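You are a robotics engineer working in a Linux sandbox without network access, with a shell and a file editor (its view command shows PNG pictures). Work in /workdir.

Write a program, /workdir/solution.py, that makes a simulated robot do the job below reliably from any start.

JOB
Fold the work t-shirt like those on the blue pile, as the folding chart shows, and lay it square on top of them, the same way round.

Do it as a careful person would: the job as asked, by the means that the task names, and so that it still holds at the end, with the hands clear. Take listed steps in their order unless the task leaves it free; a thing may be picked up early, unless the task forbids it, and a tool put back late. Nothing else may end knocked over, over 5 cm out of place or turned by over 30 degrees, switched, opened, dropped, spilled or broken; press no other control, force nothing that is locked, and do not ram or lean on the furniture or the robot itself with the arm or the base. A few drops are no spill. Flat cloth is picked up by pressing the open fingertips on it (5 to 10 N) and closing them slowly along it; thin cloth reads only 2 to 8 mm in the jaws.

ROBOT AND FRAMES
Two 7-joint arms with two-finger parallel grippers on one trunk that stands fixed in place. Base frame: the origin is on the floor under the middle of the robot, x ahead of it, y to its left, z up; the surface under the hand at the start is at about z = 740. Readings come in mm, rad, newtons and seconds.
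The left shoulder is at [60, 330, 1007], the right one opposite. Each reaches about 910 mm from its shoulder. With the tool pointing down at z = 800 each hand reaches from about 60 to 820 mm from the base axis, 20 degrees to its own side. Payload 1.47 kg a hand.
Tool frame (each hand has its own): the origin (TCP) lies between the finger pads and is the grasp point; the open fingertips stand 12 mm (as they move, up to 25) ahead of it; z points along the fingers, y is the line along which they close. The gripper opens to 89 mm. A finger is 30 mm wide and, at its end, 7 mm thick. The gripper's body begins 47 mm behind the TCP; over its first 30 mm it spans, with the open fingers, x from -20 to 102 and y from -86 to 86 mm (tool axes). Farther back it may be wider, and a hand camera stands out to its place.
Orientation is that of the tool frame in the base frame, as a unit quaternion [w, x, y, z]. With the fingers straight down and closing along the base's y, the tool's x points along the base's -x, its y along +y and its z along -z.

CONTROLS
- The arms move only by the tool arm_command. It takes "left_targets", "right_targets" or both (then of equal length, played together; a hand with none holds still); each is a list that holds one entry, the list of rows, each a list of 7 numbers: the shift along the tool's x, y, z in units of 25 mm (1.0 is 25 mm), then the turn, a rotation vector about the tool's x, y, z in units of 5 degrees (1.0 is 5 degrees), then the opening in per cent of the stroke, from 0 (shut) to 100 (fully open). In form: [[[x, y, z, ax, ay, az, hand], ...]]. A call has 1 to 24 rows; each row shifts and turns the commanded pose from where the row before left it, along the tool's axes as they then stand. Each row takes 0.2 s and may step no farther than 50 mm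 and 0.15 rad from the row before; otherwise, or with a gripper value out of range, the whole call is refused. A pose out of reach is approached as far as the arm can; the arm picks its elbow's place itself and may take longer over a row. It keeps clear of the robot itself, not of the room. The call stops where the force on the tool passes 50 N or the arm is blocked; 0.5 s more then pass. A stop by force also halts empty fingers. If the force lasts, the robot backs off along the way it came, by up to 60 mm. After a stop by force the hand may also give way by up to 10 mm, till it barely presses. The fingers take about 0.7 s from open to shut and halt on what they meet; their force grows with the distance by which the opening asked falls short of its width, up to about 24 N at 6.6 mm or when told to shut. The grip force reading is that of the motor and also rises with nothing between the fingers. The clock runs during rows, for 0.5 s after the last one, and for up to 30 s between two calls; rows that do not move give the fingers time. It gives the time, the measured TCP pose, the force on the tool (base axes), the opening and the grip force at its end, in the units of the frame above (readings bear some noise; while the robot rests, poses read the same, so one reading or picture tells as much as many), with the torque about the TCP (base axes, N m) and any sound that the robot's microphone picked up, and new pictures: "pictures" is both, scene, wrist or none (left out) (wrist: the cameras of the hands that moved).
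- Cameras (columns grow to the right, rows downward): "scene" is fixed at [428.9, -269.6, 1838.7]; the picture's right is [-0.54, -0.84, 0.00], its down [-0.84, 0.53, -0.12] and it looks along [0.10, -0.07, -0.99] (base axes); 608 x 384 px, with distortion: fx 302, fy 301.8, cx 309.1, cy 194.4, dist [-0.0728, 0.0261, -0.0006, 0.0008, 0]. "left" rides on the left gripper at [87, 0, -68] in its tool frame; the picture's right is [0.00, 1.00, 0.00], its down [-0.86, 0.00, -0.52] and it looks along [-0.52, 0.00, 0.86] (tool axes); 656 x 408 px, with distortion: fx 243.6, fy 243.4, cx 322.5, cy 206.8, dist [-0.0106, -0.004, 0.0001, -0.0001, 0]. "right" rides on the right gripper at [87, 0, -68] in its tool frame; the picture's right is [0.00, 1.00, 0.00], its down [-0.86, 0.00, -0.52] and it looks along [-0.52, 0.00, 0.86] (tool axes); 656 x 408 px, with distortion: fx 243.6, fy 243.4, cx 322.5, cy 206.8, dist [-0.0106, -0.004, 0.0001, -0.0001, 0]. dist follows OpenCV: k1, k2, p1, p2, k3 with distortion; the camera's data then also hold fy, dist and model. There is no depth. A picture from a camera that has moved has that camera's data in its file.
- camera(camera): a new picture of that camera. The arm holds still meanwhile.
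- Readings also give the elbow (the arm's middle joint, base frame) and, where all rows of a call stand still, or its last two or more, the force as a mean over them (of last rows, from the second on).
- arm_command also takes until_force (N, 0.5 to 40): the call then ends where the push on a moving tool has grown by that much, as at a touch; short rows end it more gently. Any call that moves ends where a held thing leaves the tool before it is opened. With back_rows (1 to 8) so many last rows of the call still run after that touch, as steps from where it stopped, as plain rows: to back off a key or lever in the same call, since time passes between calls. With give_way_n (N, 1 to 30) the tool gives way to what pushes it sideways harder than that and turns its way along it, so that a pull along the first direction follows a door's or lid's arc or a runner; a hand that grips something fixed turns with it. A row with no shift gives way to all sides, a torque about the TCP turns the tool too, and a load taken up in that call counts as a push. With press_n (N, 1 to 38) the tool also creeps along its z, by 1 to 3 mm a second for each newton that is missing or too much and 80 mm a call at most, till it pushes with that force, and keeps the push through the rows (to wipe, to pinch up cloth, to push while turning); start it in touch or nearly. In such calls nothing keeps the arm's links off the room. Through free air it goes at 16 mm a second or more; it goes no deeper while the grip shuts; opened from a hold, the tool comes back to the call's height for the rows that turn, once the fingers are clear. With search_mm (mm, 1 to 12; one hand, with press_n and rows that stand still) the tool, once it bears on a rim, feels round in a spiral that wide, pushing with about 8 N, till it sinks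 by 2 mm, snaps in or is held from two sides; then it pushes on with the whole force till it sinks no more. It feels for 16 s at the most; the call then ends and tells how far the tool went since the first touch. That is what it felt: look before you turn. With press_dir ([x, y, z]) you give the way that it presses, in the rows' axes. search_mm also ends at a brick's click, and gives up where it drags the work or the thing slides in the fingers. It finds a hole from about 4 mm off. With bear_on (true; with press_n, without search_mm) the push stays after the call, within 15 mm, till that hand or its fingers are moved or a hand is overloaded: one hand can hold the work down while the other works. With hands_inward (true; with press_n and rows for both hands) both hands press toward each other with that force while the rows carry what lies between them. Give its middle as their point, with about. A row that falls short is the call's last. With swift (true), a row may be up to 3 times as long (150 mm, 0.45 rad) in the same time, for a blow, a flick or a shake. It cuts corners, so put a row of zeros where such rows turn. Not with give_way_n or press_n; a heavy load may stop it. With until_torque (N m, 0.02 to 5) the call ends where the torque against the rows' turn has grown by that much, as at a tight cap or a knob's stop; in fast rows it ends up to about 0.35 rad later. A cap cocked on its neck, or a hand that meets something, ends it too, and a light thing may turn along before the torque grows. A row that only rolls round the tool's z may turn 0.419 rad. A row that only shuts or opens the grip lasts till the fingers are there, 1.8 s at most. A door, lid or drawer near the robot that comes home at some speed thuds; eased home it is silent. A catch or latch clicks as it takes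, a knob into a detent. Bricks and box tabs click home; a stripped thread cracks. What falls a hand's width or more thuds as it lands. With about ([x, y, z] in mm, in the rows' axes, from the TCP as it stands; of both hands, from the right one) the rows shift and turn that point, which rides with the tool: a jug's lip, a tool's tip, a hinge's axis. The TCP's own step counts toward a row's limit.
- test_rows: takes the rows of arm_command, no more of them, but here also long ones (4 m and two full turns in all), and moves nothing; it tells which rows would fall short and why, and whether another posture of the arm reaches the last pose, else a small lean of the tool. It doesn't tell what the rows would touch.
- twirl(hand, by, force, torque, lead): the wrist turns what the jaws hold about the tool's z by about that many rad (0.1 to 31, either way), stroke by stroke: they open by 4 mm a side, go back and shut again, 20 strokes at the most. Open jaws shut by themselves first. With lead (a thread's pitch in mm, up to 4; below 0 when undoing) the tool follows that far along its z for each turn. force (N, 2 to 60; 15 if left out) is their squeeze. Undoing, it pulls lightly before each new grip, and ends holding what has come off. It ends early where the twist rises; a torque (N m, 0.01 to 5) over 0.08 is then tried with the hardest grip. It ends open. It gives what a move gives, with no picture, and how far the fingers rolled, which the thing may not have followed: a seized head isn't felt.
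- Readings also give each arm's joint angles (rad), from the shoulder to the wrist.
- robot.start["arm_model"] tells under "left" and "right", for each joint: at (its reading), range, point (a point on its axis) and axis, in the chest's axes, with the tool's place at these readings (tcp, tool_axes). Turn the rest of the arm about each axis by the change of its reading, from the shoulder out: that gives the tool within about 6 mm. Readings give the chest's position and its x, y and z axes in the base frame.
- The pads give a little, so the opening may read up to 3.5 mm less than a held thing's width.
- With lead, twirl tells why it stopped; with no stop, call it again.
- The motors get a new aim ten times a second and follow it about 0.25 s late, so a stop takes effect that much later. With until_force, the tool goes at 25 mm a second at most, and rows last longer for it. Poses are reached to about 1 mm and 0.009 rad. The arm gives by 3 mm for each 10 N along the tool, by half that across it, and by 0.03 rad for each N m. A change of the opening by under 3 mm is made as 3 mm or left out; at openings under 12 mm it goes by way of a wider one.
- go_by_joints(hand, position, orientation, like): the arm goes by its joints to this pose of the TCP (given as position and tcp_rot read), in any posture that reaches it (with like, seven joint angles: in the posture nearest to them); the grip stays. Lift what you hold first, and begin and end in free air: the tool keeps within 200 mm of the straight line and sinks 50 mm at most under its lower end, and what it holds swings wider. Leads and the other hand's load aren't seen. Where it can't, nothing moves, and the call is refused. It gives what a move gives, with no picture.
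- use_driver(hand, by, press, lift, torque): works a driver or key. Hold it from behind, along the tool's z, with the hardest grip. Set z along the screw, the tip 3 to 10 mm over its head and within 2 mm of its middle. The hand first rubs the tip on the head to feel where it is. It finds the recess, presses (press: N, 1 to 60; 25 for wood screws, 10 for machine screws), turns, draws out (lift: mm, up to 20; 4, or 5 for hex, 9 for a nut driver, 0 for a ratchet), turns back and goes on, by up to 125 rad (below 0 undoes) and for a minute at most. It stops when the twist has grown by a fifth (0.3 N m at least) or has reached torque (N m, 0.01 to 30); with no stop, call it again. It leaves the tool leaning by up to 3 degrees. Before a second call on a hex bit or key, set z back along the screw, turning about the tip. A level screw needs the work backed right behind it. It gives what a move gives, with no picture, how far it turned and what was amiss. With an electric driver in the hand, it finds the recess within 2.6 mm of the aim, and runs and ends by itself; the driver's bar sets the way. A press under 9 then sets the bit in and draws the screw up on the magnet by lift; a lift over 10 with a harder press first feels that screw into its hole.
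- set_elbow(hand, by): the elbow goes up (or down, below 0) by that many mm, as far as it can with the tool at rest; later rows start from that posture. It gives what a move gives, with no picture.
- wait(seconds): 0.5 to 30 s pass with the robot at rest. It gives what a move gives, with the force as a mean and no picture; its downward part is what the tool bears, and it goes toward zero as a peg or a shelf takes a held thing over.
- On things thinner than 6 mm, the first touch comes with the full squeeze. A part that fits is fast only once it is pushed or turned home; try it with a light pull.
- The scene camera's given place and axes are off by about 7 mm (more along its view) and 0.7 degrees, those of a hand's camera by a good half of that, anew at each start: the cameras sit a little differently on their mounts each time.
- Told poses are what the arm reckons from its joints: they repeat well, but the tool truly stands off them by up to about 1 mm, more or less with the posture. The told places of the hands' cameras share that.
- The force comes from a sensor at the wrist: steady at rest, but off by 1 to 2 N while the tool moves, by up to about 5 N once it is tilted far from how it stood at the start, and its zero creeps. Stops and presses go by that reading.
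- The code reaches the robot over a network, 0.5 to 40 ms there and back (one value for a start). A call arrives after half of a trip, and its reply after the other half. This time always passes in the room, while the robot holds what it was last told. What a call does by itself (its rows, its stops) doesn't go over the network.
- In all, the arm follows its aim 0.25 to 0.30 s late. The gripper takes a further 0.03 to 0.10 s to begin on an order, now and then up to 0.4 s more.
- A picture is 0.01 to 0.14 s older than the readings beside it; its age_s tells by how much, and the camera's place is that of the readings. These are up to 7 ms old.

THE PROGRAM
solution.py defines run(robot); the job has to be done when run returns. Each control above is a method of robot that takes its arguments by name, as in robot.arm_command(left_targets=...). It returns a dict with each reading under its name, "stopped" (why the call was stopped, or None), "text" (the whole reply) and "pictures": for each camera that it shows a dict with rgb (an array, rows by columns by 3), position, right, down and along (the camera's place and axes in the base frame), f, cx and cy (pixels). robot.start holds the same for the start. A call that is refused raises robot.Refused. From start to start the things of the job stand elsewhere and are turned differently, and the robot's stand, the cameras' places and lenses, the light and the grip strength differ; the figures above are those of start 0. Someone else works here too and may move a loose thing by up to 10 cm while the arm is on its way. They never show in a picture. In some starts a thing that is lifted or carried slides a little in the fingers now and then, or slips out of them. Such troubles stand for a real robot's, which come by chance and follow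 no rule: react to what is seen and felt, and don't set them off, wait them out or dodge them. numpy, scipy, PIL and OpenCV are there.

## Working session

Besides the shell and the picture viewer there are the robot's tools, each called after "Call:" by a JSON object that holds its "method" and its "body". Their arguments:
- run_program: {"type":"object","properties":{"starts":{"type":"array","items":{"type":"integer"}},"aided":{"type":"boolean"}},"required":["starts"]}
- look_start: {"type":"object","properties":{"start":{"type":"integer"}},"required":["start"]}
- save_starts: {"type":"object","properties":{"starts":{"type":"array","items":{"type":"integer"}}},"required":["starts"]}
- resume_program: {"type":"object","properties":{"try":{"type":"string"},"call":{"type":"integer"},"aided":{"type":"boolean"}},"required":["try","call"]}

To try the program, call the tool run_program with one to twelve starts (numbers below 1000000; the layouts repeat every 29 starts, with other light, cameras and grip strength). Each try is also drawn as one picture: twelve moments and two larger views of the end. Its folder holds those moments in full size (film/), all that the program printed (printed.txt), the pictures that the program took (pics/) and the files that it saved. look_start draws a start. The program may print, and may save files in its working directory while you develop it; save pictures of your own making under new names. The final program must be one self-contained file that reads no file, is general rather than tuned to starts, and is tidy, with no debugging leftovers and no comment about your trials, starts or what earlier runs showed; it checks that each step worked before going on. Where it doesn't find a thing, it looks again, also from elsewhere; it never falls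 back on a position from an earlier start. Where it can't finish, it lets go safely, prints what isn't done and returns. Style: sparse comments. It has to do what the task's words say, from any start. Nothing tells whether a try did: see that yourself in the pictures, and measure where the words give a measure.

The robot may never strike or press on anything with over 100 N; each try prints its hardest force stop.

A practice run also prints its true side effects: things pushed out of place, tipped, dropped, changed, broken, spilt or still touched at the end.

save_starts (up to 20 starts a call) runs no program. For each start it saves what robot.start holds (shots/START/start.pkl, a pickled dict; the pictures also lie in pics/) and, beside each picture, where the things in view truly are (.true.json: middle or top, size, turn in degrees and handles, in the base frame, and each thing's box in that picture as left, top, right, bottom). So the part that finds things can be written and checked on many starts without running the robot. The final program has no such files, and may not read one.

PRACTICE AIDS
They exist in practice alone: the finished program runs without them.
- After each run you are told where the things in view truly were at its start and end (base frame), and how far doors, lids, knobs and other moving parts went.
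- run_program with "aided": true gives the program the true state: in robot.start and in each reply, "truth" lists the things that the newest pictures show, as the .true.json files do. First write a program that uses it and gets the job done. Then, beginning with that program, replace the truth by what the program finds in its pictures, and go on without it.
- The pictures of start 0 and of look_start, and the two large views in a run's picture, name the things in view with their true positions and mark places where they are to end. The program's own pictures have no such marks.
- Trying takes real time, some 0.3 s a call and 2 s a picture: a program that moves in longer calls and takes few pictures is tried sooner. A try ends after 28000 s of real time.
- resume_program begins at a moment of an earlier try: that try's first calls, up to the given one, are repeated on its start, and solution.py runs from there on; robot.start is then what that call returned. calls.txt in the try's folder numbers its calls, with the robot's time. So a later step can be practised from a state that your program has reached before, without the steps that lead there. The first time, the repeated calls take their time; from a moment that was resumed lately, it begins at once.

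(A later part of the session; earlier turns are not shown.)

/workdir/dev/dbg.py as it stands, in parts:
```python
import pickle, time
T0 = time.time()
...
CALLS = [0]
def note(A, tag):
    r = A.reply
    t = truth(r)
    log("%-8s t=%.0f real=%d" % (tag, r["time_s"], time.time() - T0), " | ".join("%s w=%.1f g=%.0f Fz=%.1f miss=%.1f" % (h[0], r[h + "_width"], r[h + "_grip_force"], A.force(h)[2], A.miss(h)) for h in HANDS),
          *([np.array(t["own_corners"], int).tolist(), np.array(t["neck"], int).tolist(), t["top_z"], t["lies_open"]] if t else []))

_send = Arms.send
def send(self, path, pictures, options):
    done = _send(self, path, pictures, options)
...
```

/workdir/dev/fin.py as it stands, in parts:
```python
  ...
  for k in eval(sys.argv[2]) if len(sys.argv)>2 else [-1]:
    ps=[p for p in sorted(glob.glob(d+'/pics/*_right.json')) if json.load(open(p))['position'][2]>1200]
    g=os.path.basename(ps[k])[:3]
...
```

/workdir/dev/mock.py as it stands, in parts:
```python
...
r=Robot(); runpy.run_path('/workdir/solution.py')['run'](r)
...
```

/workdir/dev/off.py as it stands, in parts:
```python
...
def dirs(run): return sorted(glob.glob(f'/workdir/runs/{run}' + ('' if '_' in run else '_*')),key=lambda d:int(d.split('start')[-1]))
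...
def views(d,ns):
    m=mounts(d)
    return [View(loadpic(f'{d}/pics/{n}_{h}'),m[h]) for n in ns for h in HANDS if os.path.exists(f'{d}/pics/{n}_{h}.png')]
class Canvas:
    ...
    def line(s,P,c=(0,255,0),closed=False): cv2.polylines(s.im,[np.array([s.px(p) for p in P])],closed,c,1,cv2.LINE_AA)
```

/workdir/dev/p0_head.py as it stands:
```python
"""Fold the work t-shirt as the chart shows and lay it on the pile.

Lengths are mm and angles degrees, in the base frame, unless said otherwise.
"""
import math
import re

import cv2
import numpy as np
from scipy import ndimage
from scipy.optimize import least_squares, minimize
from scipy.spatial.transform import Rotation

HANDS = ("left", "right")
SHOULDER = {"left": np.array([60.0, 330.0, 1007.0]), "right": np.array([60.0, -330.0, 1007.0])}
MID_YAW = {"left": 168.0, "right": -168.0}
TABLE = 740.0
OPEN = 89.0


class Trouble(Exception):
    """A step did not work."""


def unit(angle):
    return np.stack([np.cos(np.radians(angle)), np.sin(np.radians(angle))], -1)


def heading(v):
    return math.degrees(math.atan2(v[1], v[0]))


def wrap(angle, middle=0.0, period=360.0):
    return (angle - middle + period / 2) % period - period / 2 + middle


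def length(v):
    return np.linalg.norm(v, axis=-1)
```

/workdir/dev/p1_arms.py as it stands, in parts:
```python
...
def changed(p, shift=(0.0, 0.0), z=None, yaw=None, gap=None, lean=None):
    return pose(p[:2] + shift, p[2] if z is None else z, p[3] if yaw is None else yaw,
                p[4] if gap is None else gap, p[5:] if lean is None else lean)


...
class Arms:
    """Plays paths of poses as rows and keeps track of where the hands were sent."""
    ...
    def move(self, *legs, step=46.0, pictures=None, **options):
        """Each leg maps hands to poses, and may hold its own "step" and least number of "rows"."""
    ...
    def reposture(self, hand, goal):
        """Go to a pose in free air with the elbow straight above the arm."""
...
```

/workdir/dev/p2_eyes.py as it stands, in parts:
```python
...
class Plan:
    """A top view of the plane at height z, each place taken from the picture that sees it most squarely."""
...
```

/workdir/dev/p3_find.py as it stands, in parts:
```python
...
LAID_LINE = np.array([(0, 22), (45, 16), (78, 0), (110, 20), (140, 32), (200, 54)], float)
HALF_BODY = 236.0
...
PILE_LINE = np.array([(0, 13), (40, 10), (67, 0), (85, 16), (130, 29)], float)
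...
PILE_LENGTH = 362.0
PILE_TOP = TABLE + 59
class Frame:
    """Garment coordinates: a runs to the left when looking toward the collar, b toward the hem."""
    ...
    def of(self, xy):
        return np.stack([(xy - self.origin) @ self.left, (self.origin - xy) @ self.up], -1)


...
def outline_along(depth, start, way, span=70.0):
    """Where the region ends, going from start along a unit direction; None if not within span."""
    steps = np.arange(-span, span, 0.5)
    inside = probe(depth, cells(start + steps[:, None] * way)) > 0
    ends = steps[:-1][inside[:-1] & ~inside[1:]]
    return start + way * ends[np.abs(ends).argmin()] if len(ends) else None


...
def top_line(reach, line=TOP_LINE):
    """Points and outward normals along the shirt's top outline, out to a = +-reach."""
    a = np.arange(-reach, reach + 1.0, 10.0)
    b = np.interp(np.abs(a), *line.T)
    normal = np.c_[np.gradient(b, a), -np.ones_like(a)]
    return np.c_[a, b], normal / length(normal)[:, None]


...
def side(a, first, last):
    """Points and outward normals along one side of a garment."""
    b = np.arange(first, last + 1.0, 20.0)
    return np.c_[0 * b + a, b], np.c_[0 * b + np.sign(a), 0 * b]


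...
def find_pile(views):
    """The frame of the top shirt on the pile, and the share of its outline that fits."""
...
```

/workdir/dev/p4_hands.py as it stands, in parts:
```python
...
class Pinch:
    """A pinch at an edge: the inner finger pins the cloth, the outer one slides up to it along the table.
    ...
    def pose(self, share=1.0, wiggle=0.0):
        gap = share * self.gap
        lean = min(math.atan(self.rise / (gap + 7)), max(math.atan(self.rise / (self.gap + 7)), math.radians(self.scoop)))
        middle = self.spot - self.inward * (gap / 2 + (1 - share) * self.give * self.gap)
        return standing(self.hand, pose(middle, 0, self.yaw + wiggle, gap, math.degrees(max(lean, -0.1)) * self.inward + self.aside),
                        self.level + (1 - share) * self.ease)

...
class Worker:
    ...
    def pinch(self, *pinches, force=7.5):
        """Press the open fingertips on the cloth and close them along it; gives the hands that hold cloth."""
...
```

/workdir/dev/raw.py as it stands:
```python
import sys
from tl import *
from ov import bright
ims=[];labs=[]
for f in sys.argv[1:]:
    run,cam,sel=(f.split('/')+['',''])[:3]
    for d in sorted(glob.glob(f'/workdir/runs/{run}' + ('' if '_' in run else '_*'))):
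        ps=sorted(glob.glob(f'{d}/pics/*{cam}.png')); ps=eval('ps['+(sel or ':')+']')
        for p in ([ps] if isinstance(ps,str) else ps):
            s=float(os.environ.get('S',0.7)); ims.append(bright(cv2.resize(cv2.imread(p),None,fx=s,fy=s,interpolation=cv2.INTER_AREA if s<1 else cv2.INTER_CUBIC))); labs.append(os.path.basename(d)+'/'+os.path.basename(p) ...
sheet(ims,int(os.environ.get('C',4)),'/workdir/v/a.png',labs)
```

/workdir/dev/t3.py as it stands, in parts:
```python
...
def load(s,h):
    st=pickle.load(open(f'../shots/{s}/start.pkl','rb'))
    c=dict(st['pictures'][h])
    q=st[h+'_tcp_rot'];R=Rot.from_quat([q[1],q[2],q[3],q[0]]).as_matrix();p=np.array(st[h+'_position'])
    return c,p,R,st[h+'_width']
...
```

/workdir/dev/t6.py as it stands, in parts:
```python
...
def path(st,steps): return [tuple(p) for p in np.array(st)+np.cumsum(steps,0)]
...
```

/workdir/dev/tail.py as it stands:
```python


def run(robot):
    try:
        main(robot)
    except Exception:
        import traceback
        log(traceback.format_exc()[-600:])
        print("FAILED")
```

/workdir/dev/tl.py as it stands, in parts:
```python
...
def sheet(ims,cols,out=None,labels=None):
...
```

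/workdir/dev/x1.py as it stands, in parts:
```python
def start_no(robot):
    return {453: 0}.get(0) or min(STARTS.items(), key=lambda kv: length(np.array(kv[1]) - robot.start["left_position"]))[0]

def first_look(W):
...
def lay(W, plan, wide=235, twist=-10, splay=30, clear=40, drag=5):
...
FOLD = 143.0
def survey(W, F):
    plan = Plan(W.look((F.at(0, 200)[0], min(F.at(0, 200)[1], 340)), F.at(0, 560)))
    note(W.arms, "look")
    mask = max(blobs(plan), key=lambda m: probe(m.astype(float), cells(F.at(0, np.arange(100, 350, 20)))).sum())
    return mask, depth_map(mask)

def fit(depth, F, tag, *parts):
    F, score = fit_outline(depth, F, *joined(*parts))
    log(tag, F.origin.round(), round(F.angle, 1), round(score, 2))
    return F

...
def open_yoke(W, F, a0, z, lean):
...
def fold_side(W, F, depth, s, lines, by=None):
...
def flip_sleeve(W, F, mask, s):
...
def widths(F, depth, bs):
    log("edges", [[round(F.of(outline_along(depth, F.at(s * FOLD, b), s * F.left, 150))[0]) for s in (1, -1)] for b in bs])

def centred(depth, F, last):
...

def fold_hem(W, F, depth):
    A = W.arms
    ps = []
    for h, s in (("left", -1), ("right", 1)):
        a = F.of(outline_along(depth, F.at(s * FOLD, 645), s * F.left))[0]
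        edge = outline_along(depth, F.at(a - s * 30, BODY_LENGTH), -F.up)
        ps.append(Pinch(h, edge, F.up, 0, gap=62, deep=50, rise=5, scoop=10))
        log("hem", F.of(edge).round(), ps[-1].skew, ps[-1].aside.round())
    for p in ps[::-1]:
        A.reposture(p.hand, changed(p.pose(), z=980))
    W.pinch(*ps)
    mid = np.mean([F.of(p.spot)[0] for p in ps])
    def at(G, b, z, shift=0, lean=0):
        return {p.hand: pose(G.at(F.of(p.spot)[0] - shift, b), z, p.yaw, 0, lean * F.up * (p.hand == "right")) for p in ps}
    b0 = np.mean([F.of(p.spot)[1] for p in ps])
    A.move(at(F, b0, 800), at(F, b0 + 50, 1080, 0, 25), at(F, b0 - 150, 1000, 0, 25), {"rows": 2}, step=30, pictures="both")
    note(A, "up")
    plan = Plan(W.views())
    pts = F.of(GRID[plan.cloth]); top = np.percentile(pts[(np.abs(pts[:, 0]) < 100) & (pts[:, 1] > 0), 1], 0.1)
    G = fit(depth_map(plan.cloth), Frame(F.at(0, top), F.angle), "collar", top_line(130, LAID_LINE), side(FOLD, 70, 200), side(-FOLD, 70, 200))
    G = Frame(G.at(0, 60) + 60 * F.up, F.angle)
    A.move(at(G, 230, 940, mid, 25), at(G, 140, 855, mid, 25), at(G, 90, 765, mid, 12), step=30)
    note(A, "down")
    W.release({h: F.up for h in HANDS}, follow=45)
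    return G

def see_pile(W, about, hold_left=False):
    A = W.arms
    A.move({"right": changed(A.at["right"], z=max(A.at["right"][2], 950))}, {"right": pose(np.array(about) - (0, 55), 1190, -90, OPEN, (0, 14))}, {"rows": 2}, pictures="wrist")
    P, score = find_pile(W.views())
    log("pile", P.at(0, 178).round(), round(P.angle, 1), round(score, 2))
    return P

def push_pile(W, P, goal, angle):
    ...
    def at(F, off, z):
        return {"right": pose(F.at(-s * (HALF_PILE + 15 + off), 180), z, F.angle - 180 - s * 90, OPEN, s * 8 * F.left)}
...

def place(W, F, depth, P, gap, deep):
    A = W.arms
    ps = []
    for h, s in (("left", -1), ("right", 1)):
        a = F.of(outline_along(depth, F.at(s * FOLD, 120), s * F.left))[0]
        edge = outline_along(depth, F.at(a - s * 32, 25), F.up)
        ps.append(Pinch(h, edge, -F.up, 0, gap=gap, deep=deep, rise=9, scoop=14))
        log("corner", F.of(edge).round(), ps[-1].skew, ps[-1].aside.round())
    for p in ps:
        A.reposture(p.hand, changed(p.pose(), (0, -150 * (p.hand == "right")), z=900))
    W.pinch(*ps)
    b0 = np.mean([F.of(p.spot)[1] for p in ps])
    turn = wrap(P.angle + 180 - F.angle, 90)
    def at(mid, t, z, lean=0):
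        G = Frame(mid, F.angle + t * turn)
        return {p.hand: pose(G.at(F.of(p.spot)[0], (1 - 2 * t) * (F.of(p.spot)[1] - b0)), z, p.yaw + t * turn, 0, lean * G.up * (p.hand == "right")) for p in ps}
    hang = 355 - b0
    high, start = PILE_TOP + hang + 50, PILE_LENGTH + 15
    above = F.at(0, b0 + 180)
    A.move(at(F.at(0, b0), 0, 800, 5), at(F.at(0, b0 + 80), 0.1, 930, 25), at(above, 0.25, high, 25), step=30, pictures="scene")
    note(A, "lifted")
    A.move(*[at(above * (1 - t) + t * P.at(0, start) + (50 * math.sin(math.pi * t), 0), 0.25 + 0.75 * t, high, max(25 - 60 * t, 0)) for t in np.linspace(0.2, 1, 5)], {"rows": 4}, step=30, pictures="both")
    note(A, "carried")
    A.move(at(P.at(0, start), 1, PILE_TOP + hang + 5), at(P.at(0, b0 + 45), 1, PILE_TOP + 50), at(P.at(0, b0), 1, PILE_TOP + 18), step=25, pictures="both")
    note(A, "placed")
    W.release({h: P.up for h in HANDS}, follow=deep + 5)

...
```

View /workdir/v/a.png

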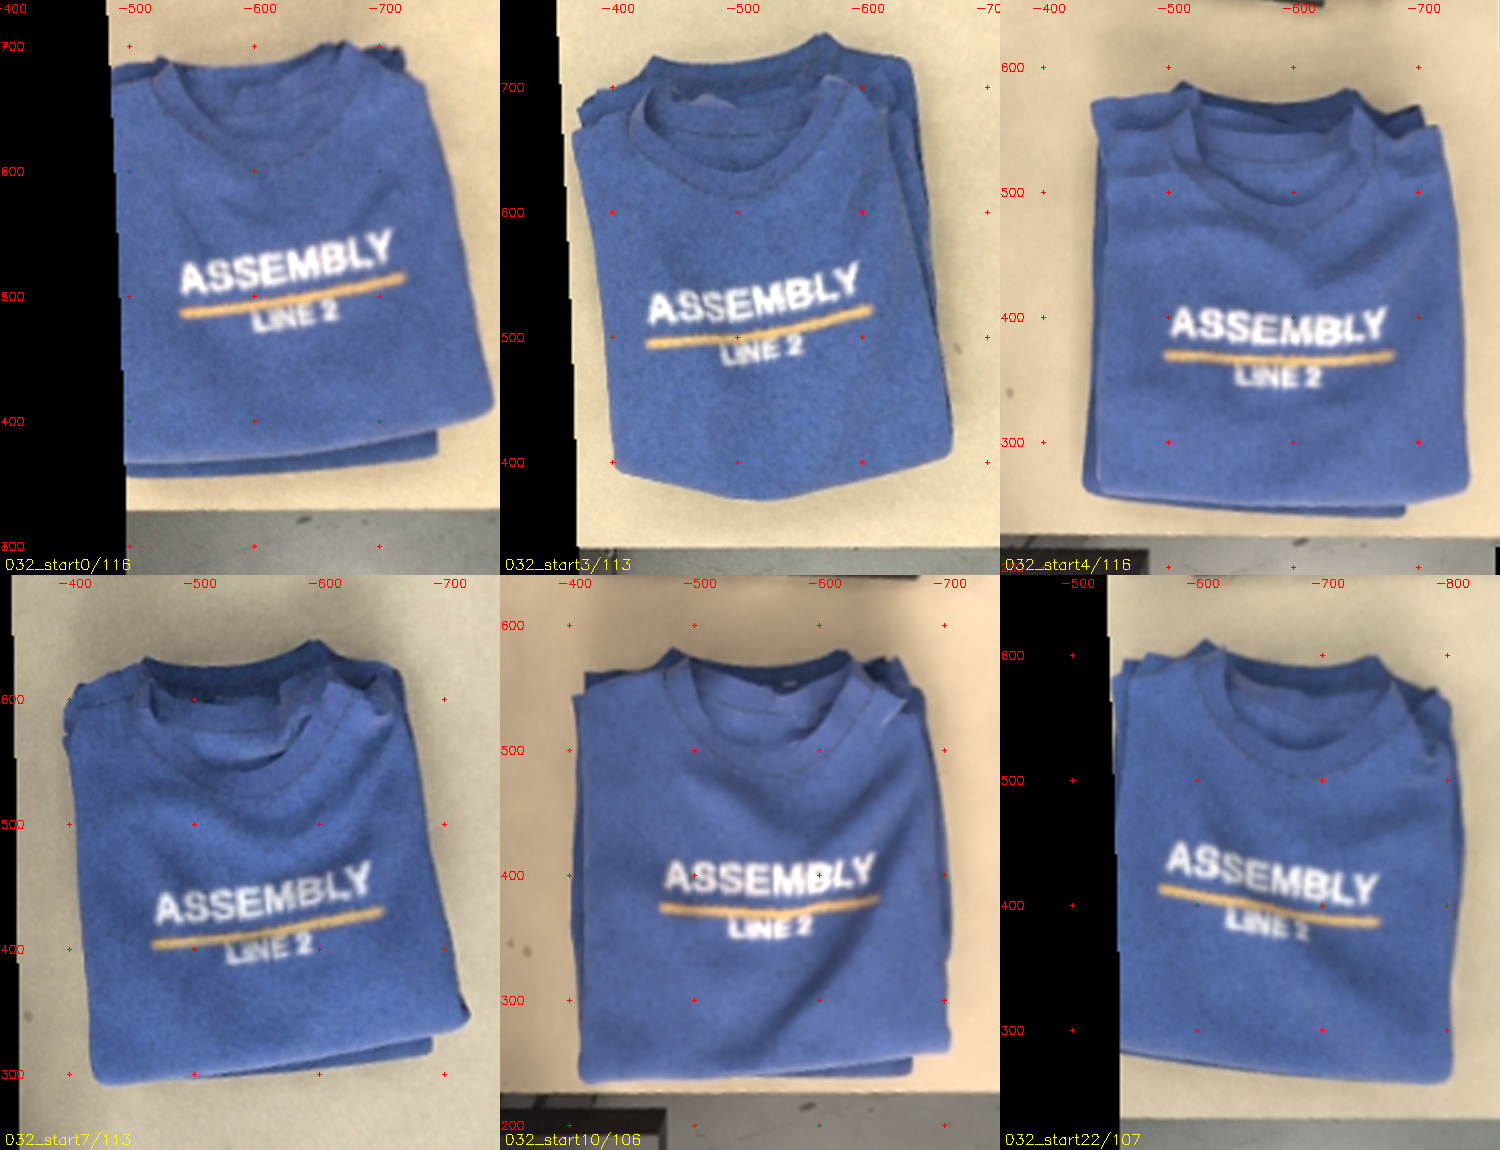

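View /workdir/runs/032_start10/film.png

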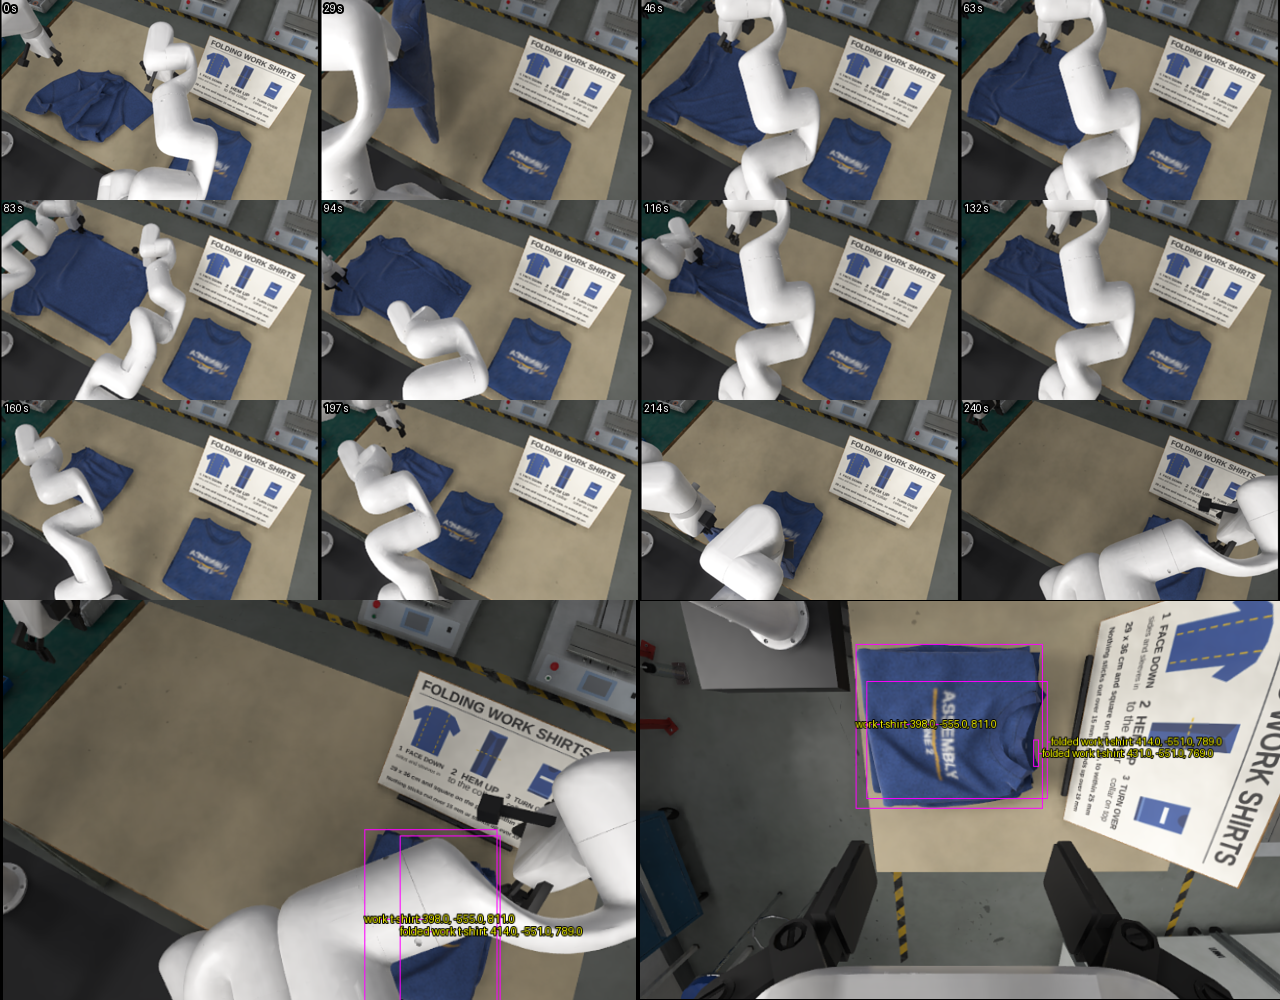

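```bash
cd /workdir; python3 - <<'E'
import json
t=json.load(open('shots/0/pics/000_scene.true.json')) if __import__('os').path.exists('shots/0/pics/000_scene.true.json') else None
print(json.dumps(t,indent=0)[:3500] if t else __import__('glob').glob('shots/0/*')+__import__('glob').glob('pics/*')[:10])
E
```

```text
{
"time_s": 0.0,
"things": [
{
"name": "work t-shirt",
"centre": [
579.0,
-48.0,
751.0
],
"corners": [
[
448.0,
-199.0,
748.0
],
[
719.0,
-344.0,
742.0
],
[
722.0,
141.0,
742.0
],
[
396.0,
224.0,
742.0
]
],
"top_z": 796.0,
"own_corners": [
[
728.0,
-12.0,
766.0
],
[
469.0,
47.0,
790.0
],
[
733.0,
-321.0,
741.0
],
[
420.0,
236.0,
741.0
]
],
"lies_open": 0.47,
"neck": [
742.0,
61.0,
742.0
],
"box": [
172,
157,
292,
318
]
},
{
"name": "folded work t-shirt",
"centre": [
526.0,
-617.0,
789.0
],
"size": [
286.0,
372.0,
20.0
],
"yaw": -86.0,
"tilt": 0,
"foot_top_z": [
779.0,
799.0
],
"box": [
324,
105,
438,
218
]
},
{
"name": "folded work t-shirt",
"centre": [
541.0,
-610.0,
769.0
],
"size": [
286.0,
372.0,
20.0
],
"yaw": -85.0,
"tilt": 0,
"foot_top_z": [
756.0,
781.0
],
"box": [
323,
106,
378,
209
]
},
{
"name": "folded work t-shirt",
"centre": [
535.0,
-609.0,
749.0
],
"size": [
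286.0,
372.0,
20.0
],
"yaw": -88.0,
"tilt": 0,
"foot_top_z": [
736.0,
762.0
],
"box": [
323,
152,
378,
220
]
}
]
}
```

```bash
cd /workdir/dev; cat > fin2.py <<'E'
from off import *
# fin2.py RUN: packet on the pile (before the push back) with the outline of the pile as seen before
ims=[];labs=[]
for d in dirs(sys.argv[1]):
    ps=[p for p in sorted(glob.glob(d+'/pics/*_right.json')) if json.load(open(p))['position'][2]>1200 and not os.path.exists(p.replace('right','left'))]
    gs=[os.path.basename(p)[:3] for p in ps]
    P,sc=find_pile(views(d,[gs[2]]))
    v=views(d,[gs[3]])
    plan=Plan(v,float(os.environ.get('Z',812)))
    c=P.at(0,178)
    C=Canvas(plan,(c[0]-230,c[0]+230),(c[1]-200,c[1]+200),0.8)
    C.line([P.at(a,b) for a,b in [(140,30),(140,362),(-140,362),(-140,30)]+[(-a,b) for a,b in PILE_LINE[::-1]]+list(PILE_LINE)],closed=True)
    ims.append(C.im);labs.append(os.path.basename(d)+'/'+gs[3])
sheet(ims,int(os.environ.get('C',3)),'/workdir/v/a.png',labs)
E
python3 fin2.py 032; cp ../v/a.png ../v/b.png; ls ../runs/032_start0/pics | grep png | tail -22 | tr '\n' ' '; C=4 S=0.6 python3 raw.py 032_start0/left/-2: 032_start0/right/-4:-2 032_start10/left/-2: 032_start10/right/-4:-2 032_start0/scene/-3: 
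```

```text
051_right.png 054_left.png 054_right.png 071_left.png 071_right.png 081_left.png 081_right.png 081_scene.png 087_right.png 088_right.png 096_right.png 097_left.png 097_right.png 106_scene.png 107_left.png 107_right.png 107_scene.png 108_left.png 108_right.png 108_scene.png 111_right.png 116_right.png 
```

View /workdir/v/b.png

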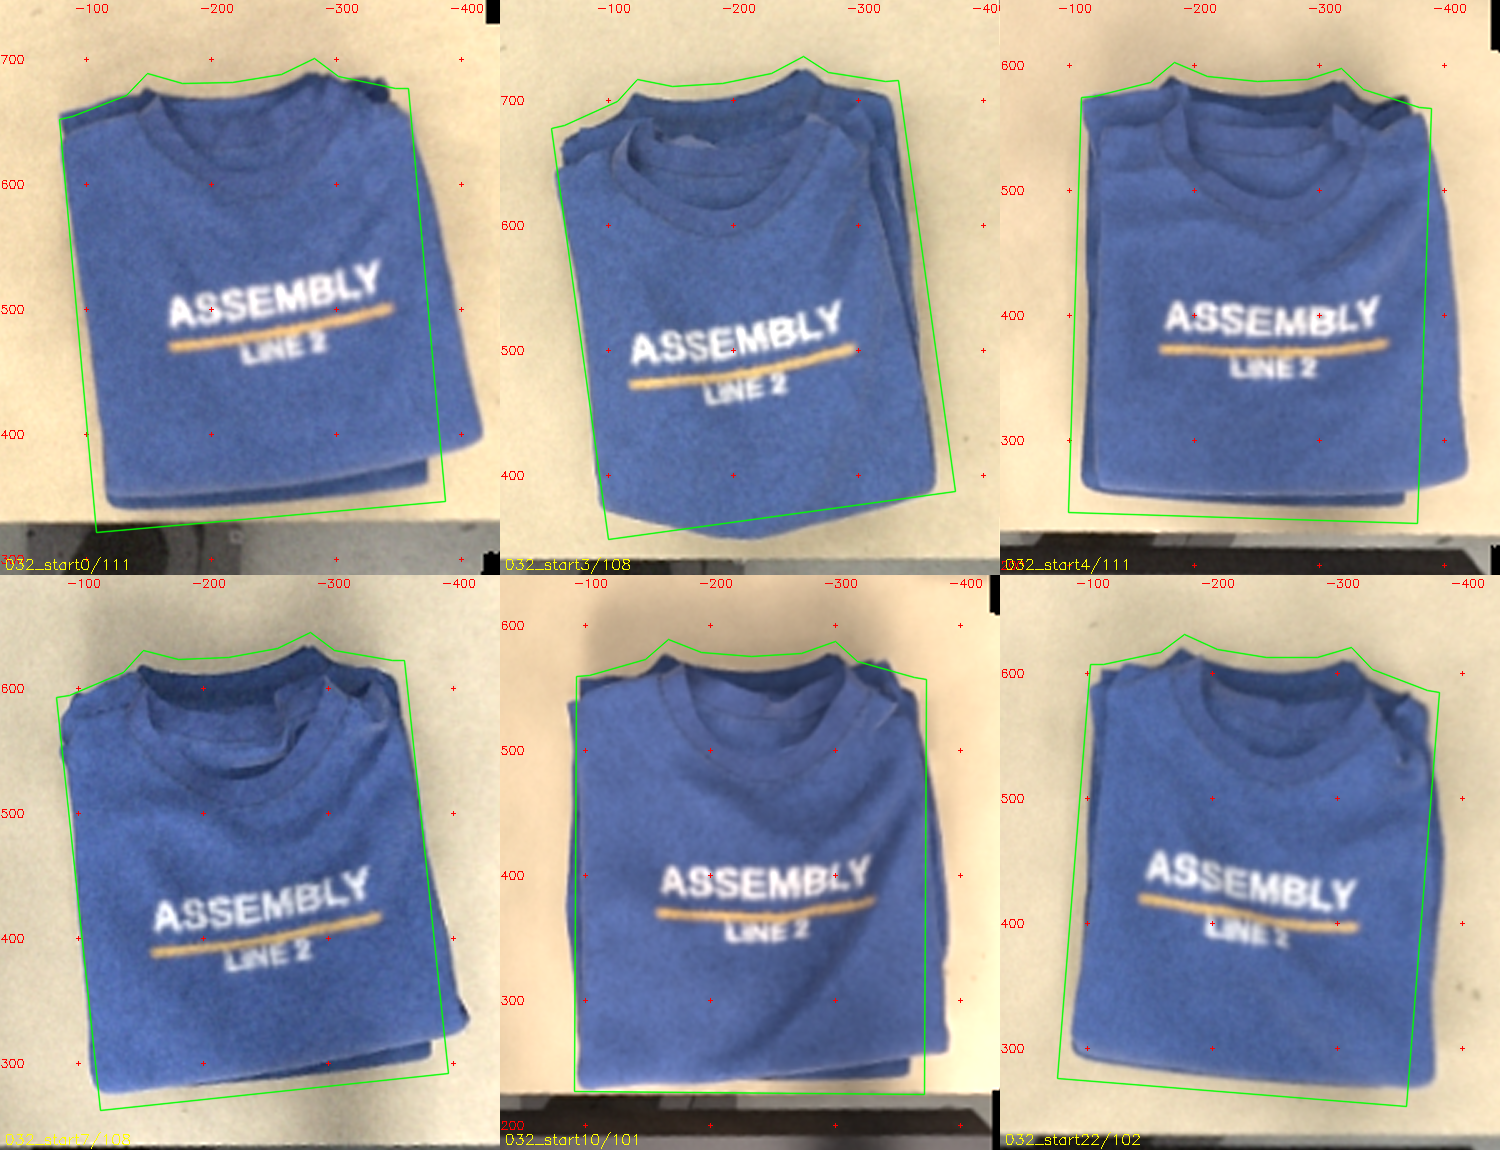

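View /workdir/v/a.png

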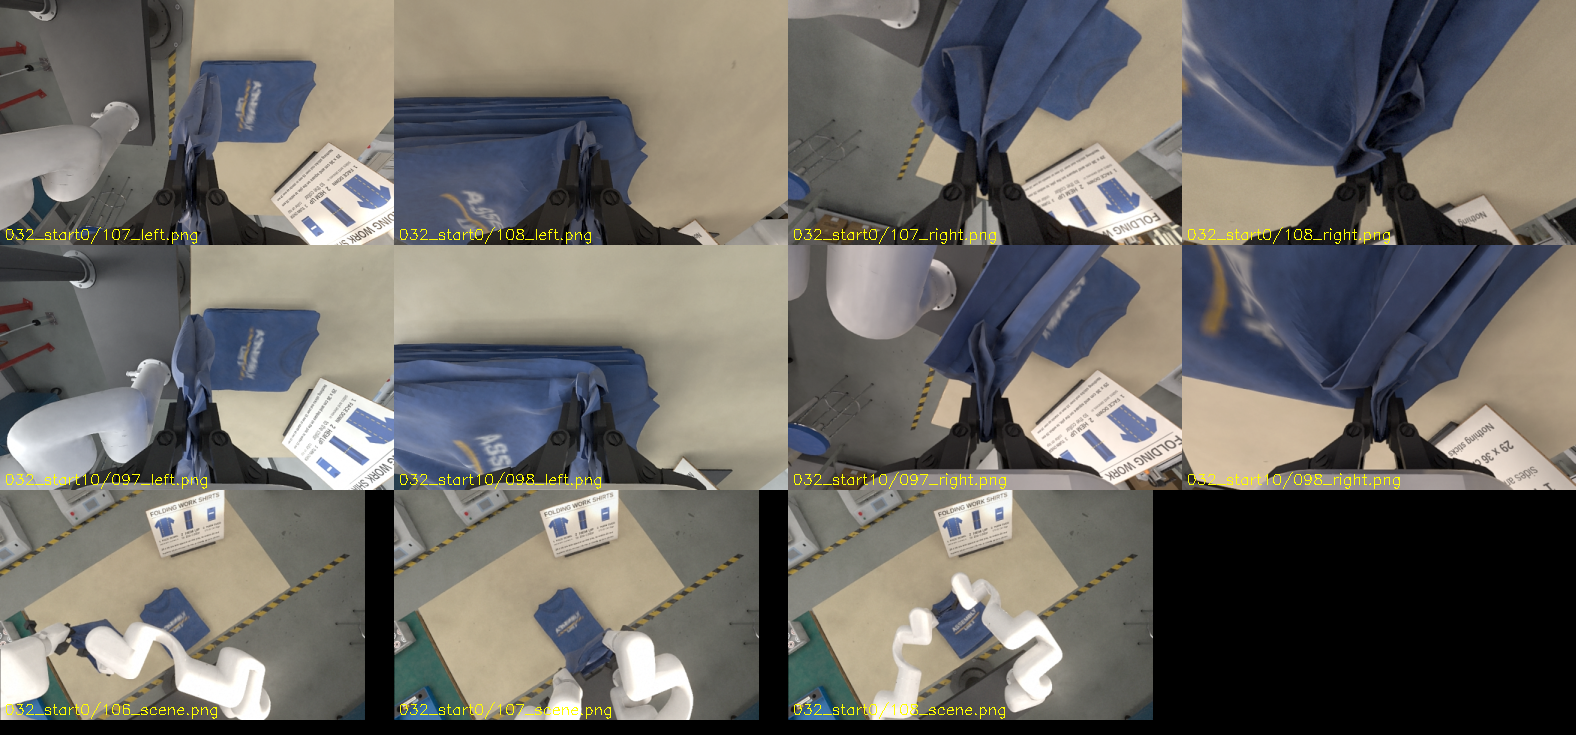

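```bash
cd /workdir/dev; grep -h -E "^look|^laid " ../runs/032_start10/log.txt | sed 's/.*\]\]//' ; python3 - <<'E'
from off import *
def log(*a): pass
exec(open('p4_hands.py').read())
for e in [(460,310),(460,275),(430,275),(400,275),(460,240)]:
  for sc in (14,8,3):
    p=Pinch("right",np.array(e,float),unit(-90),0,gap=86,deep=76,rise=9,scoop=sc)
    print(e,sc,p.skew,p.aside.round(),p.gap)
E
```

```text
 [493, 316, 746] 775.0 0.81
 [493, 316, 746] 775.0 0.82
laid [492. 511.] 89.6 0.94
 [504, 431, 760] 772.0 0.88
 [484, 437, 743] 772.0 0.9
 [564, 479, 742] 774.0 0.77
 [563, 481, 743] 774.0 0.59
 [563, 481, 743] 771.0 0.54
 [557, 309, 742] 789.0 0.28
(460, 310) 14 20 [9. 3.] 86.0
(460, 310) 8 20 [9. 3.] 86.0
(460, 310) 3 20 [9. 3.] 86.0
(460, 275) 14 10 [4. 1.] 86.0
(460, 275) 8 10 [4. 1.] 86.0
(460, 275) 3 10 [4. 1.] 86.0
(430, 275) 14 0 [2. 0.] 86.0
(430, 275) 8 0 [2. 0.] 86.0
(430, 275) 3 0 [2. 0.] 86.0
(400, 275) 14 0 [0. 0.] 86.0
(400, 275) 8 0 [0. 0.] 86.0
(400, 275) 3 0 [0. 0.] 86.0
(460, 240) 14 0 [0. 0.] 86.0
(460, 240) 8 0 [0. 0.] 86.0
(460, 240) 3 0 [0. 0.] 86.0
```

```bash
cd /workdir/dev; python3 - <<'E'
s=open('x1.py').read()
s=s.replace("def fold_hem(W, F, depth):","def fold_hem(W, F, depth, hem_to):")
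s=s.replace("at(F, b0 + 50, 1080, 0, 25), at(F, b0 - 150, 1000, 0, 25)","at(F, b0 + 90, 1080, -15, 25), at(F, b0 - 110, 1000, -15, 25)")
s=s.replace("A.move(at(G, 230, 940, mid, 25), at(G, 140, 855, mid, 25), at(G, 90, 765, mid, 12), step=30)","A.move(at(G, hem_to + 140, 935, mid, 25), at(G, hem_to + 50, 850, mid, 25), at(G, hem_to, 765, mid, 12), step=30)")
i=s.index("def place(")
s=s[:i]+'''def place(W, F, depth, P, gap, deep, pull, size):
    A = W.arms
    ps = []
    for h, s in (("left", -1), ("right", 1)):
        a = F.of(outline_along(depth, F.at(s * FOLD, 120), s * F.left))[0]
        edge = outline_along(depth, F.at(a - s * 32, 25), F.up)
        log("corner", F.of(edge).round())
        ps.append(Pinch(h, F.at(a - s * 32, 22), -F.up, 0, gap=gap, deep=deep, rise=9, scoop=14))
        log("   ", ps[-1].skew, ps[-1].aside.round())
    for p in ps:
        A.reposture(p.hand, changed(p.pose(), (0, -150 * (p.hand == "right")), z=900))
    W.pinch(*ps)
    b0 = np.mean([F.of(p.spot)[1] for p in ps])
    turn = wrap(P.angle + 180 - F.angle, 90)
    def at(mid, t, z, lean=0, gap=0):
        G = Frame(mid, F.angle + t * turn)
        return {p.hand: pose(G.at(F.of(p.spot)[0], (1 - 2 * t) * (F.of(p.spot)[1] - b0)), z, p.yaw + t * turn, gap, lean * G.up * (p.hand == "right")) for p in ps}
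    held = b0 - 24
    hang = size - held
    high, start = PILE_TOP + hang + 45, PILE_LENGTH + 25
    above = F.at(0, b0 + 180)
    A.move(at(F.at(0, b0), 0, 800, 5), at(F.at(0, b0 + 80), 0.1, 930, 25), at(above, 0.25, high, 25), step=30)
    note(A, "lifted")
    A.move(*[at(above * (1 - t) + t * P.at(0, start) + (50 * math.sin(math.pi * t), 0), 0.25 + 0.75 * t, high, max(25 - 60 * t, 0)) for t in np.linspace(0.2, 1, 5)], {"rows": 4}, step=30, pictures="wrist")
    note(A, "carried", True)
    A.move(at(P.at(0, start), 1, PILE_TOP + hang), at(P.at(0, held + 90), 1, PILE_TOP + 85), step=25, pictures="wrist")
    A.move(at(P.at(0, held + 25), 1, PILE_TOP + 35), at(P.at(0, held), 1, PILE_TOP + 15), step=20, pictures="both")
    note(A, "placed", True)
    z = PILE_TOP + pull
    A.move(at(P.at(0, held - 18), 1, z, gap=40) | {"rows": 3}, at(P.at(0, held - 45), 1, z, gap=40), step=15)
    note(A, "pulled")
    A.move(at(P.at(0, -35), 1, PILE_TOP + 22, gap=40), at(P.at(0, -45), 1, PILE_TOP + 110, gap=40), step=25)

def profile(W, P):
    A = W.arms
    c = P.at(0, 178)
    A.move({"left": pose(c + (-60, 330), 950, 270, OPEN, (0, -45))})
    for dx, z in ((-90, 815), (90, 815), (0, 900)):
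        A.move({"left": pose(c + (dx, 330), z, 270, OPEN, (0, -45))}, {"rows": 2}, pictures="wrist")
    A.move({"left": pose((520, 300), 1100, 270, OPEN)})

def pat(W, P):
    A = W.arms
    for a in (-95, 0, 95):
        at = lambda z: {"right": pose(P.at(a, 325), z, P.angle - 180, 40)}
        A.move(at(900), at(850))
        A.move(at(PILE_TOP + 2), until_force=8, step=10)
        note(A, "pat %.0f" % (A.at["right"][2] - PILE_TOP))
        A.move(at(880))

def main(robot):
    n = start_no(robot)
    hem_to, gap, deep, pull = VARIANTS[n]
    log("layout", n, VARIANTS[n])
    W = Worker(robot)
    F = lay(W, first_look(W))
    F, mask, depth = open_yoke(W, F, 128, 746.5, 10)
    F = fit(depth, F, "flat", top_line(190, LAID_LINE), side(-HALF_BODY, 340, 620))
    F = fold_side(W, F, depth, -1, (FOLD + 5, FOLD + 2), [565 - F.at(0, 125)[0], max(515, W.near + 265) - F.at(0, 610)[0]])
    mask, depth = survey(W, F)
    F = fit(depth, F, "half", top_line(130, LAID_LINE), side(-FOLD, 330, 620))
    far = F.of(outline_along(depth, F.at(-FOLD, 610), F.left * -1))[0]
    fold_side(W, F, depth, 1, (FOLD + 5, far + 2 * FOLD - 3))
    mask, depth = survey(W, F)
    flip_sleeve(W, F, mask, -1)
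    flip_sleeve(W, F, mask, 1)
    mask, depth = survey(W, F)
    F = centred(depth, F, 620)
    widths(F, depth, (70, 200, 350, 500, 630))
    F = fold_hem(W, F, depth, hem_to)
    W.arms.move({"left": pose((520, 420), 1100, 270, OPEN)})
    home = see_pile(W, (480, -560))
    home = see_pile(W, home.at(0, 178))
    spot = np.array([home.at(0, 178)[0], F.at(0, 360)[1] - 180])
    push_pile(W, home, spot, home.angle)
    P = see_pile(W, spot)
    mask, depth = survey(W, Frame(F.at(0, -100), F.angle))
    note(W.arms, "packet", True)
    F = centred(depth, F, 320)
    widths(F, depth, (70, 200, 330))
    sizes = [F.of(outline_along(depth, F.at(a, 350), -F.up))[1].round() for a in (-100, 0, 100)]
    log("length", sizes)
    place(W, F, depth, P, gap, deep, pull, np.mean(sizes))
    W.arms.move({"left": pose((520, 300), 1100, 270, OPEN)})
    see_pile(W, P.at(0, 178))
    note(W.arms, "on pile", True)
    profile(W, P)
    pat(W, P)
    see_pile(W, P.at(0, 178))
    note(W.arms, "patted", True)
    profile(W, P)

VARIANTS = {}
for n, v in {1: (100, 80, 70, 12), 2: (115, 86, 78, 12), 5: (100, 80, 70, 20), 6: (115, 86, 78, 20), 8: (100, 86, 78, 15), 27: (115, 86, 78, 15), 22: (100, 80, 70, 12)}.items():
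    VARIANTS[n] = v
'''
open('x5.py','w').write(s)
d=open('dbg.py').read()
d=d.replace("def note(A, tag):","def note(A, tag, full=False):")
d=d.replace("\n_send = Arms.send",'''    if full and t:
        things = r["truth"]["things"] if isinstance(r["truth"], dict) else r["truth"]
        log("   T", json.dumps({"tag": tag, "shirt": t, "pile": [x for x in things if x["name"].startswith("folded")]}))

_send = Arms.send''').replace("import pickle, time","import pickle, time, json")
open('dbg.py','w').write(d)
E
sed -n 10,24p dbg.py; ./mk.sh p0_head.py p1_arms.py p2_eyes.py p3_find.py p4_hands.py dbg.py x5.py tail.py;  N=12 python3 mock.py 027_start22 "['000','005','006','019','031','031','045','045','055','063','069','005','005','005','072','072','072','072','072','005','005']"; python3 -c "print([1015+k for k in (1,2,5,6,8,27)], 1015%29)"
```

```text
    return next((x for x in t if x["name"] == "work t-shirt"), None)

CALLS = [0]
def note(A, tag, full=False):
    r = A.reply
    t = truth(r)
    log("%-8s t=%.0f real=%d" % (tag, r["time_s"], time.time() - T0), " | ".join("%s w=%.1f g=%.0f Fz=%.1f miss=%.1f" % (h[0], r[h + "_width"], r[h + "_grip_force"], A.force(h)[2], A.miss(h)) for h in HANDS),
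          *([np.array(t["own_corners"], int).tolist(), np.array(t["neck"], int).tolist(), t["top_z"], t["lies_open"]] if t else []))
    if full and t:
        things = r["truth"]["things"] if isinstance(r["truth"], dict) else r["truth"]
        log("   T", json.dumps({"tag": tag, "shirt": t, "pile": [x for x in things if x["name"].startswith("folded")]}))

_send = Arms.send
def send(self, path, pictures, options):
    done = _send(self, path, pictures, options)
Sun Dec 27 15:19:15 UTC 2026
pile [ 445. -666.] -5.9 0.84
pile [ 445. -666.] -5.9 0.84
pile [ 445. -666.] -5.9 0.84
centred [548. 301.] 87.2
edges [[145, -158], [142, -139], [148, -127]]
length [(336.0), (345.0), (342.0)]
corner [-107.   11.]
    0 [ 0. -0.]
corner [115.  18.]
    10 [4. 0.]
pile [542. 120.] -92.7 0.56
pile [ 445. -666.] -5.9 0.84
mock time 236
[1016, 1017, 1020, 1021, 1023, 1042] 0
```

```bash
cd /workdir/dev; sed -i 's/hem_to, gap, deep, pull = VARIANTS\[n\]/hem_to, gap, deep, pull = VARIANTS.setdefault(n, [(100, 80, 70, 12), (115, 86, 78, 20), (115, 86, 78, 12)][n % 3])/' x5.py; ./mk.sh p0_head.py p1_arms.py p2_eyes.py p3_find.py p4_hands.py dbg.py x5.py tail.py
```

```text
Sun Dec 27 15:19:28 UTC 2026
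```

Call:
{"method": "run_program", "body": {"starts": [1016,1017,1020,1021,1023,1042], "aided": true}}

```text
start 1016: the program ran to its end; ended at 70 s after 20 calls; force stops 0; side effects: none; picture: runs/033_start1016/film.png
truly, at the start (base frame, mm): work t-shirt middle [406.0, -12.0, 751.0], its own corners (two of the hem, then the upper outer ends) [[555.0, 20.0, 766.0], [297.0, 84.0, 790.0], [556.0, -288.0, 741.0], [252.0, 273.0, 741.0]], the middle of its top edge [571.0, 94.0, 742.0], 47% lying open; folded work t-shirt middle [427.0, -587.0, 789.0], turned -90.0 degrees
truly, at the end (base frame, mm): work t-shirt middle [486.0, 249.0, 749.0], its own corners (two of the hem, then the upper outer ends) [[601.0, -91.0, 748.0], [338.0, -20.0, 756.0], [218.0, 360.0, 753.0], [793.0, 352.0, 741.0]], the middle of its top edge [488.0, 450.0, 759.0], 69% lying open
FAILED

start 1017: the program ran to its end; ended at 272 s after 105 calls; force stops 0; side effects: ws pile was pushed out of place; picture: runs/033_start1017/film.png
truly, at the start (base frame, mm): work t-shirt middle [445.0, -21.0, 751.0], its own corners (two of the hem, then the upper outer ends) [[590.0, 29.0, 766.0], [326.0, 62.0, 790.0], [625.0, -278.0, 741.0], [259.0, 246.0, 741.0]], the middle of its top edge [597.0, 103.0, 742.0], 47% lying open; folded work t-shirt middle [449.0, -570.0, 789.0], turned -79.0 degrees; folded work t-shirt middle [463.0, -566.0, 769.0], turned -78.0 degrees
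truly, at the end (base frame, mm): work t-shirt middle [425.0, -260.0, 810.0], its own corners (two of the hem, then the upper outer ends) [[574.0, -164.0, 807.0], [581.0, -277.0, 808.0], [449.0, -214.0, 804.0], [441.0, -293.0, 809.0]], the middle of its top edge [581.0, -245.0, 813.0], 28% lying open; folded work t-shirt middle [432.0, -260.0, 789.0], turned -77.0 degrees; folded work t-shirt middle [446.0, -257.0, 769.0], turned -76.0 degrees

start 1020: the program ran to its end; ended at 271 s after 102 calls; force stops 0; side effects: ws pile was pushed out of place; picture: runs/033_start1020/film.png
truly, at the start (base frame, mm): work t-shirt middle [570.0, 93.0, 751.0], its own corners (two of the hem, then the upper outer ends) [[722.0, 76.0, 766.0], [497.0, 218.0, 790.0], [624.0, -217.0, 741.0], [515.0, 413.0, 741.0]], the middle of its top edge [760.0, 140.0, 742.0], 47% lying open; folded work t-shirt middle [526.0, -477.0, 789.0], turned -86.0 degrees; folded work t-shirt middle [541.0, -470.0, 769.0], turned -85.0 degrees; folded work t-shirt middle [535.0, -468.0, 749.0], turned -87.0 degrees
truly, at the end (base frame, mm): work t-shirt middle [515.0, -251.0, 811.0], its own corners (two of the hem, then the upper outer ends) [[679.0, -165.0, 808.0], [664.0, -257.0, 809.0], [528.0, -196.0, 812.0], [543.0, -278.0, 814.0]], the middle of its top edge [670.0, -251.0, 806.0], 27% lying open; folded work t-shirt middle [519.0, -250.0, 789.0], turned -85.0 degrees; folded work t-shirt middle [534.0, -241.0, 769.0], turned -84.0 degrees

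start 1021: the program ran to its end; ended at 266 s after 102 calls; force stops 0; side effects: ws pile was pushed out of place; picture: runs/033_start1021/film.png
truly, at the start (base frame, mm): work t-shirt middle [445.0, 88.0, 751.0], its own corners (two of the hem, then the upper outer ends) [[598.0, 97.0, 766.0], [353.0, 200.0, 790.0], [551.0, -207.0, 741.0], [338.0, 395.0, 741.0]], the middle of its top edge [625.0, 167.0, 742.0], 47% lying open; folded work t-shirt middle [446.0, -517.0, 789.0], turned -97.0 degrees; folded work t-shirt middle [463.0, -525.0, 769.0], turned -96.0 degrees; folded work t-shirt middle [457.0, -520.0, 749.0], turned -98.0 degrees
truly, at the end (base frame, mm): work t-shirt middle [442.0, -259.0, 812.0], its own corners (two of the hem, then the upper outer ends) [[618.0, -173.0, 810.0], [571.0, -308.0, 809.0], [469.0, -209.0, 811.0], [450.0, -288.0, 811.0]], the middle of its top edge [598.0, -258.0, 800.0], 27% lying open; folded work t-shirt middle [450.0, -250.0, 789.0], turned -96.0 degrees; folded work t-shirt middle [466.0, -255.0, 769.0], turned -95.0 degrees

start 1023: the program ran to its end; ended at 263 s after 98 calls; force stops 0; side effects: ws pile was pushed out of place; picture: runs/033_start1023/film.png
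truly, at the start (base frame, mm): work t-shirt middle [485.0, -43.0, 751.0], its own corners (two of the hem, then the upper outer ends) [[629.0, 8.0, 766.0], [365.0, 38.0, 790.0], [669.0, -298.0, 741.0], [295.0, 221.0, 741.0]], the middle of its top edge [635.0, 83.0, 742.0], 47% lying open; folded work t-shirt middle [520.0, -564.0, 789.0], turned -95.0 degrees; folded work t-shirt middle [537.0, -570.0, 769.0], turned -94.0 degrees; folded work t-shirt middle [530.0, -567.0, 749.0], turned -96.0 degrees
truly, at the end (base frame, mm): work t-shirt middle [527.0, -235.0, 811.0], its own corners (two of the hem, then the upper outer ends) [[681.0, -191.0, 807.0], [660.0, -296.0, 821.0], [548.0, -186.0, 808.0], [581.0, -132.0, 815.0]], the middle of its top edge [668.0, -261.0, 819.0], 27% lying open; folded work t-shirt middle [520.0, -239.0, 789.0], turned -95.0 degrees; folded work t-shirt middle [537.0, -243.0, 769.0], turned -93.0 degrees

start 1042: the program ran to its end; ended at 265 s after 97 calls; force stops 0; side effects: ws pile was pushed out of place; picture: runs/033_start1042/film.png
truly, at the start (base frame, mm): work t-shirt middle [527.0, -84.0, 751.0], its own corners (two of the hem, then the upper outer ends) [[677.0, -54.0, 766.0], [420.0, 14.0, 790.0], [672.0, -362.0, 741.0], [378.0, 204.0, 741.0]], the middle of its top edge [694.0, 19.0, 742.0], 47% lying open; folded work t-shirt middle [473.0, -619.0, 789.0], turned -94.0 degrees; folded work t-shirt middle [491.0, -623.0, 769.0], turned -93.0 degrees; folded work t-shirt middle [484.0, -621.0, 749.0], turned -95.0 degrees
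truly, at the end (base frame, mm): work t-shirt middle [502.0, -240.0, 812.0], its own corners (two of the hem, then the upper outer ends) [[666.0, -178.0, 796.0], [628.0, -310.0, 816.0], [525.0, -187.0, 807.0], [526.0, -290.0, 814.0]], the middle of its top edge [651.0, -264.0, 802.0], 25% lying open; folded work t-shirt middle [474.0, -244.0, 789.0], turned -93.0 degrees; folded work t-shirt middle [492.0, -246.0, 769.0], turned -92.0 degrees
```

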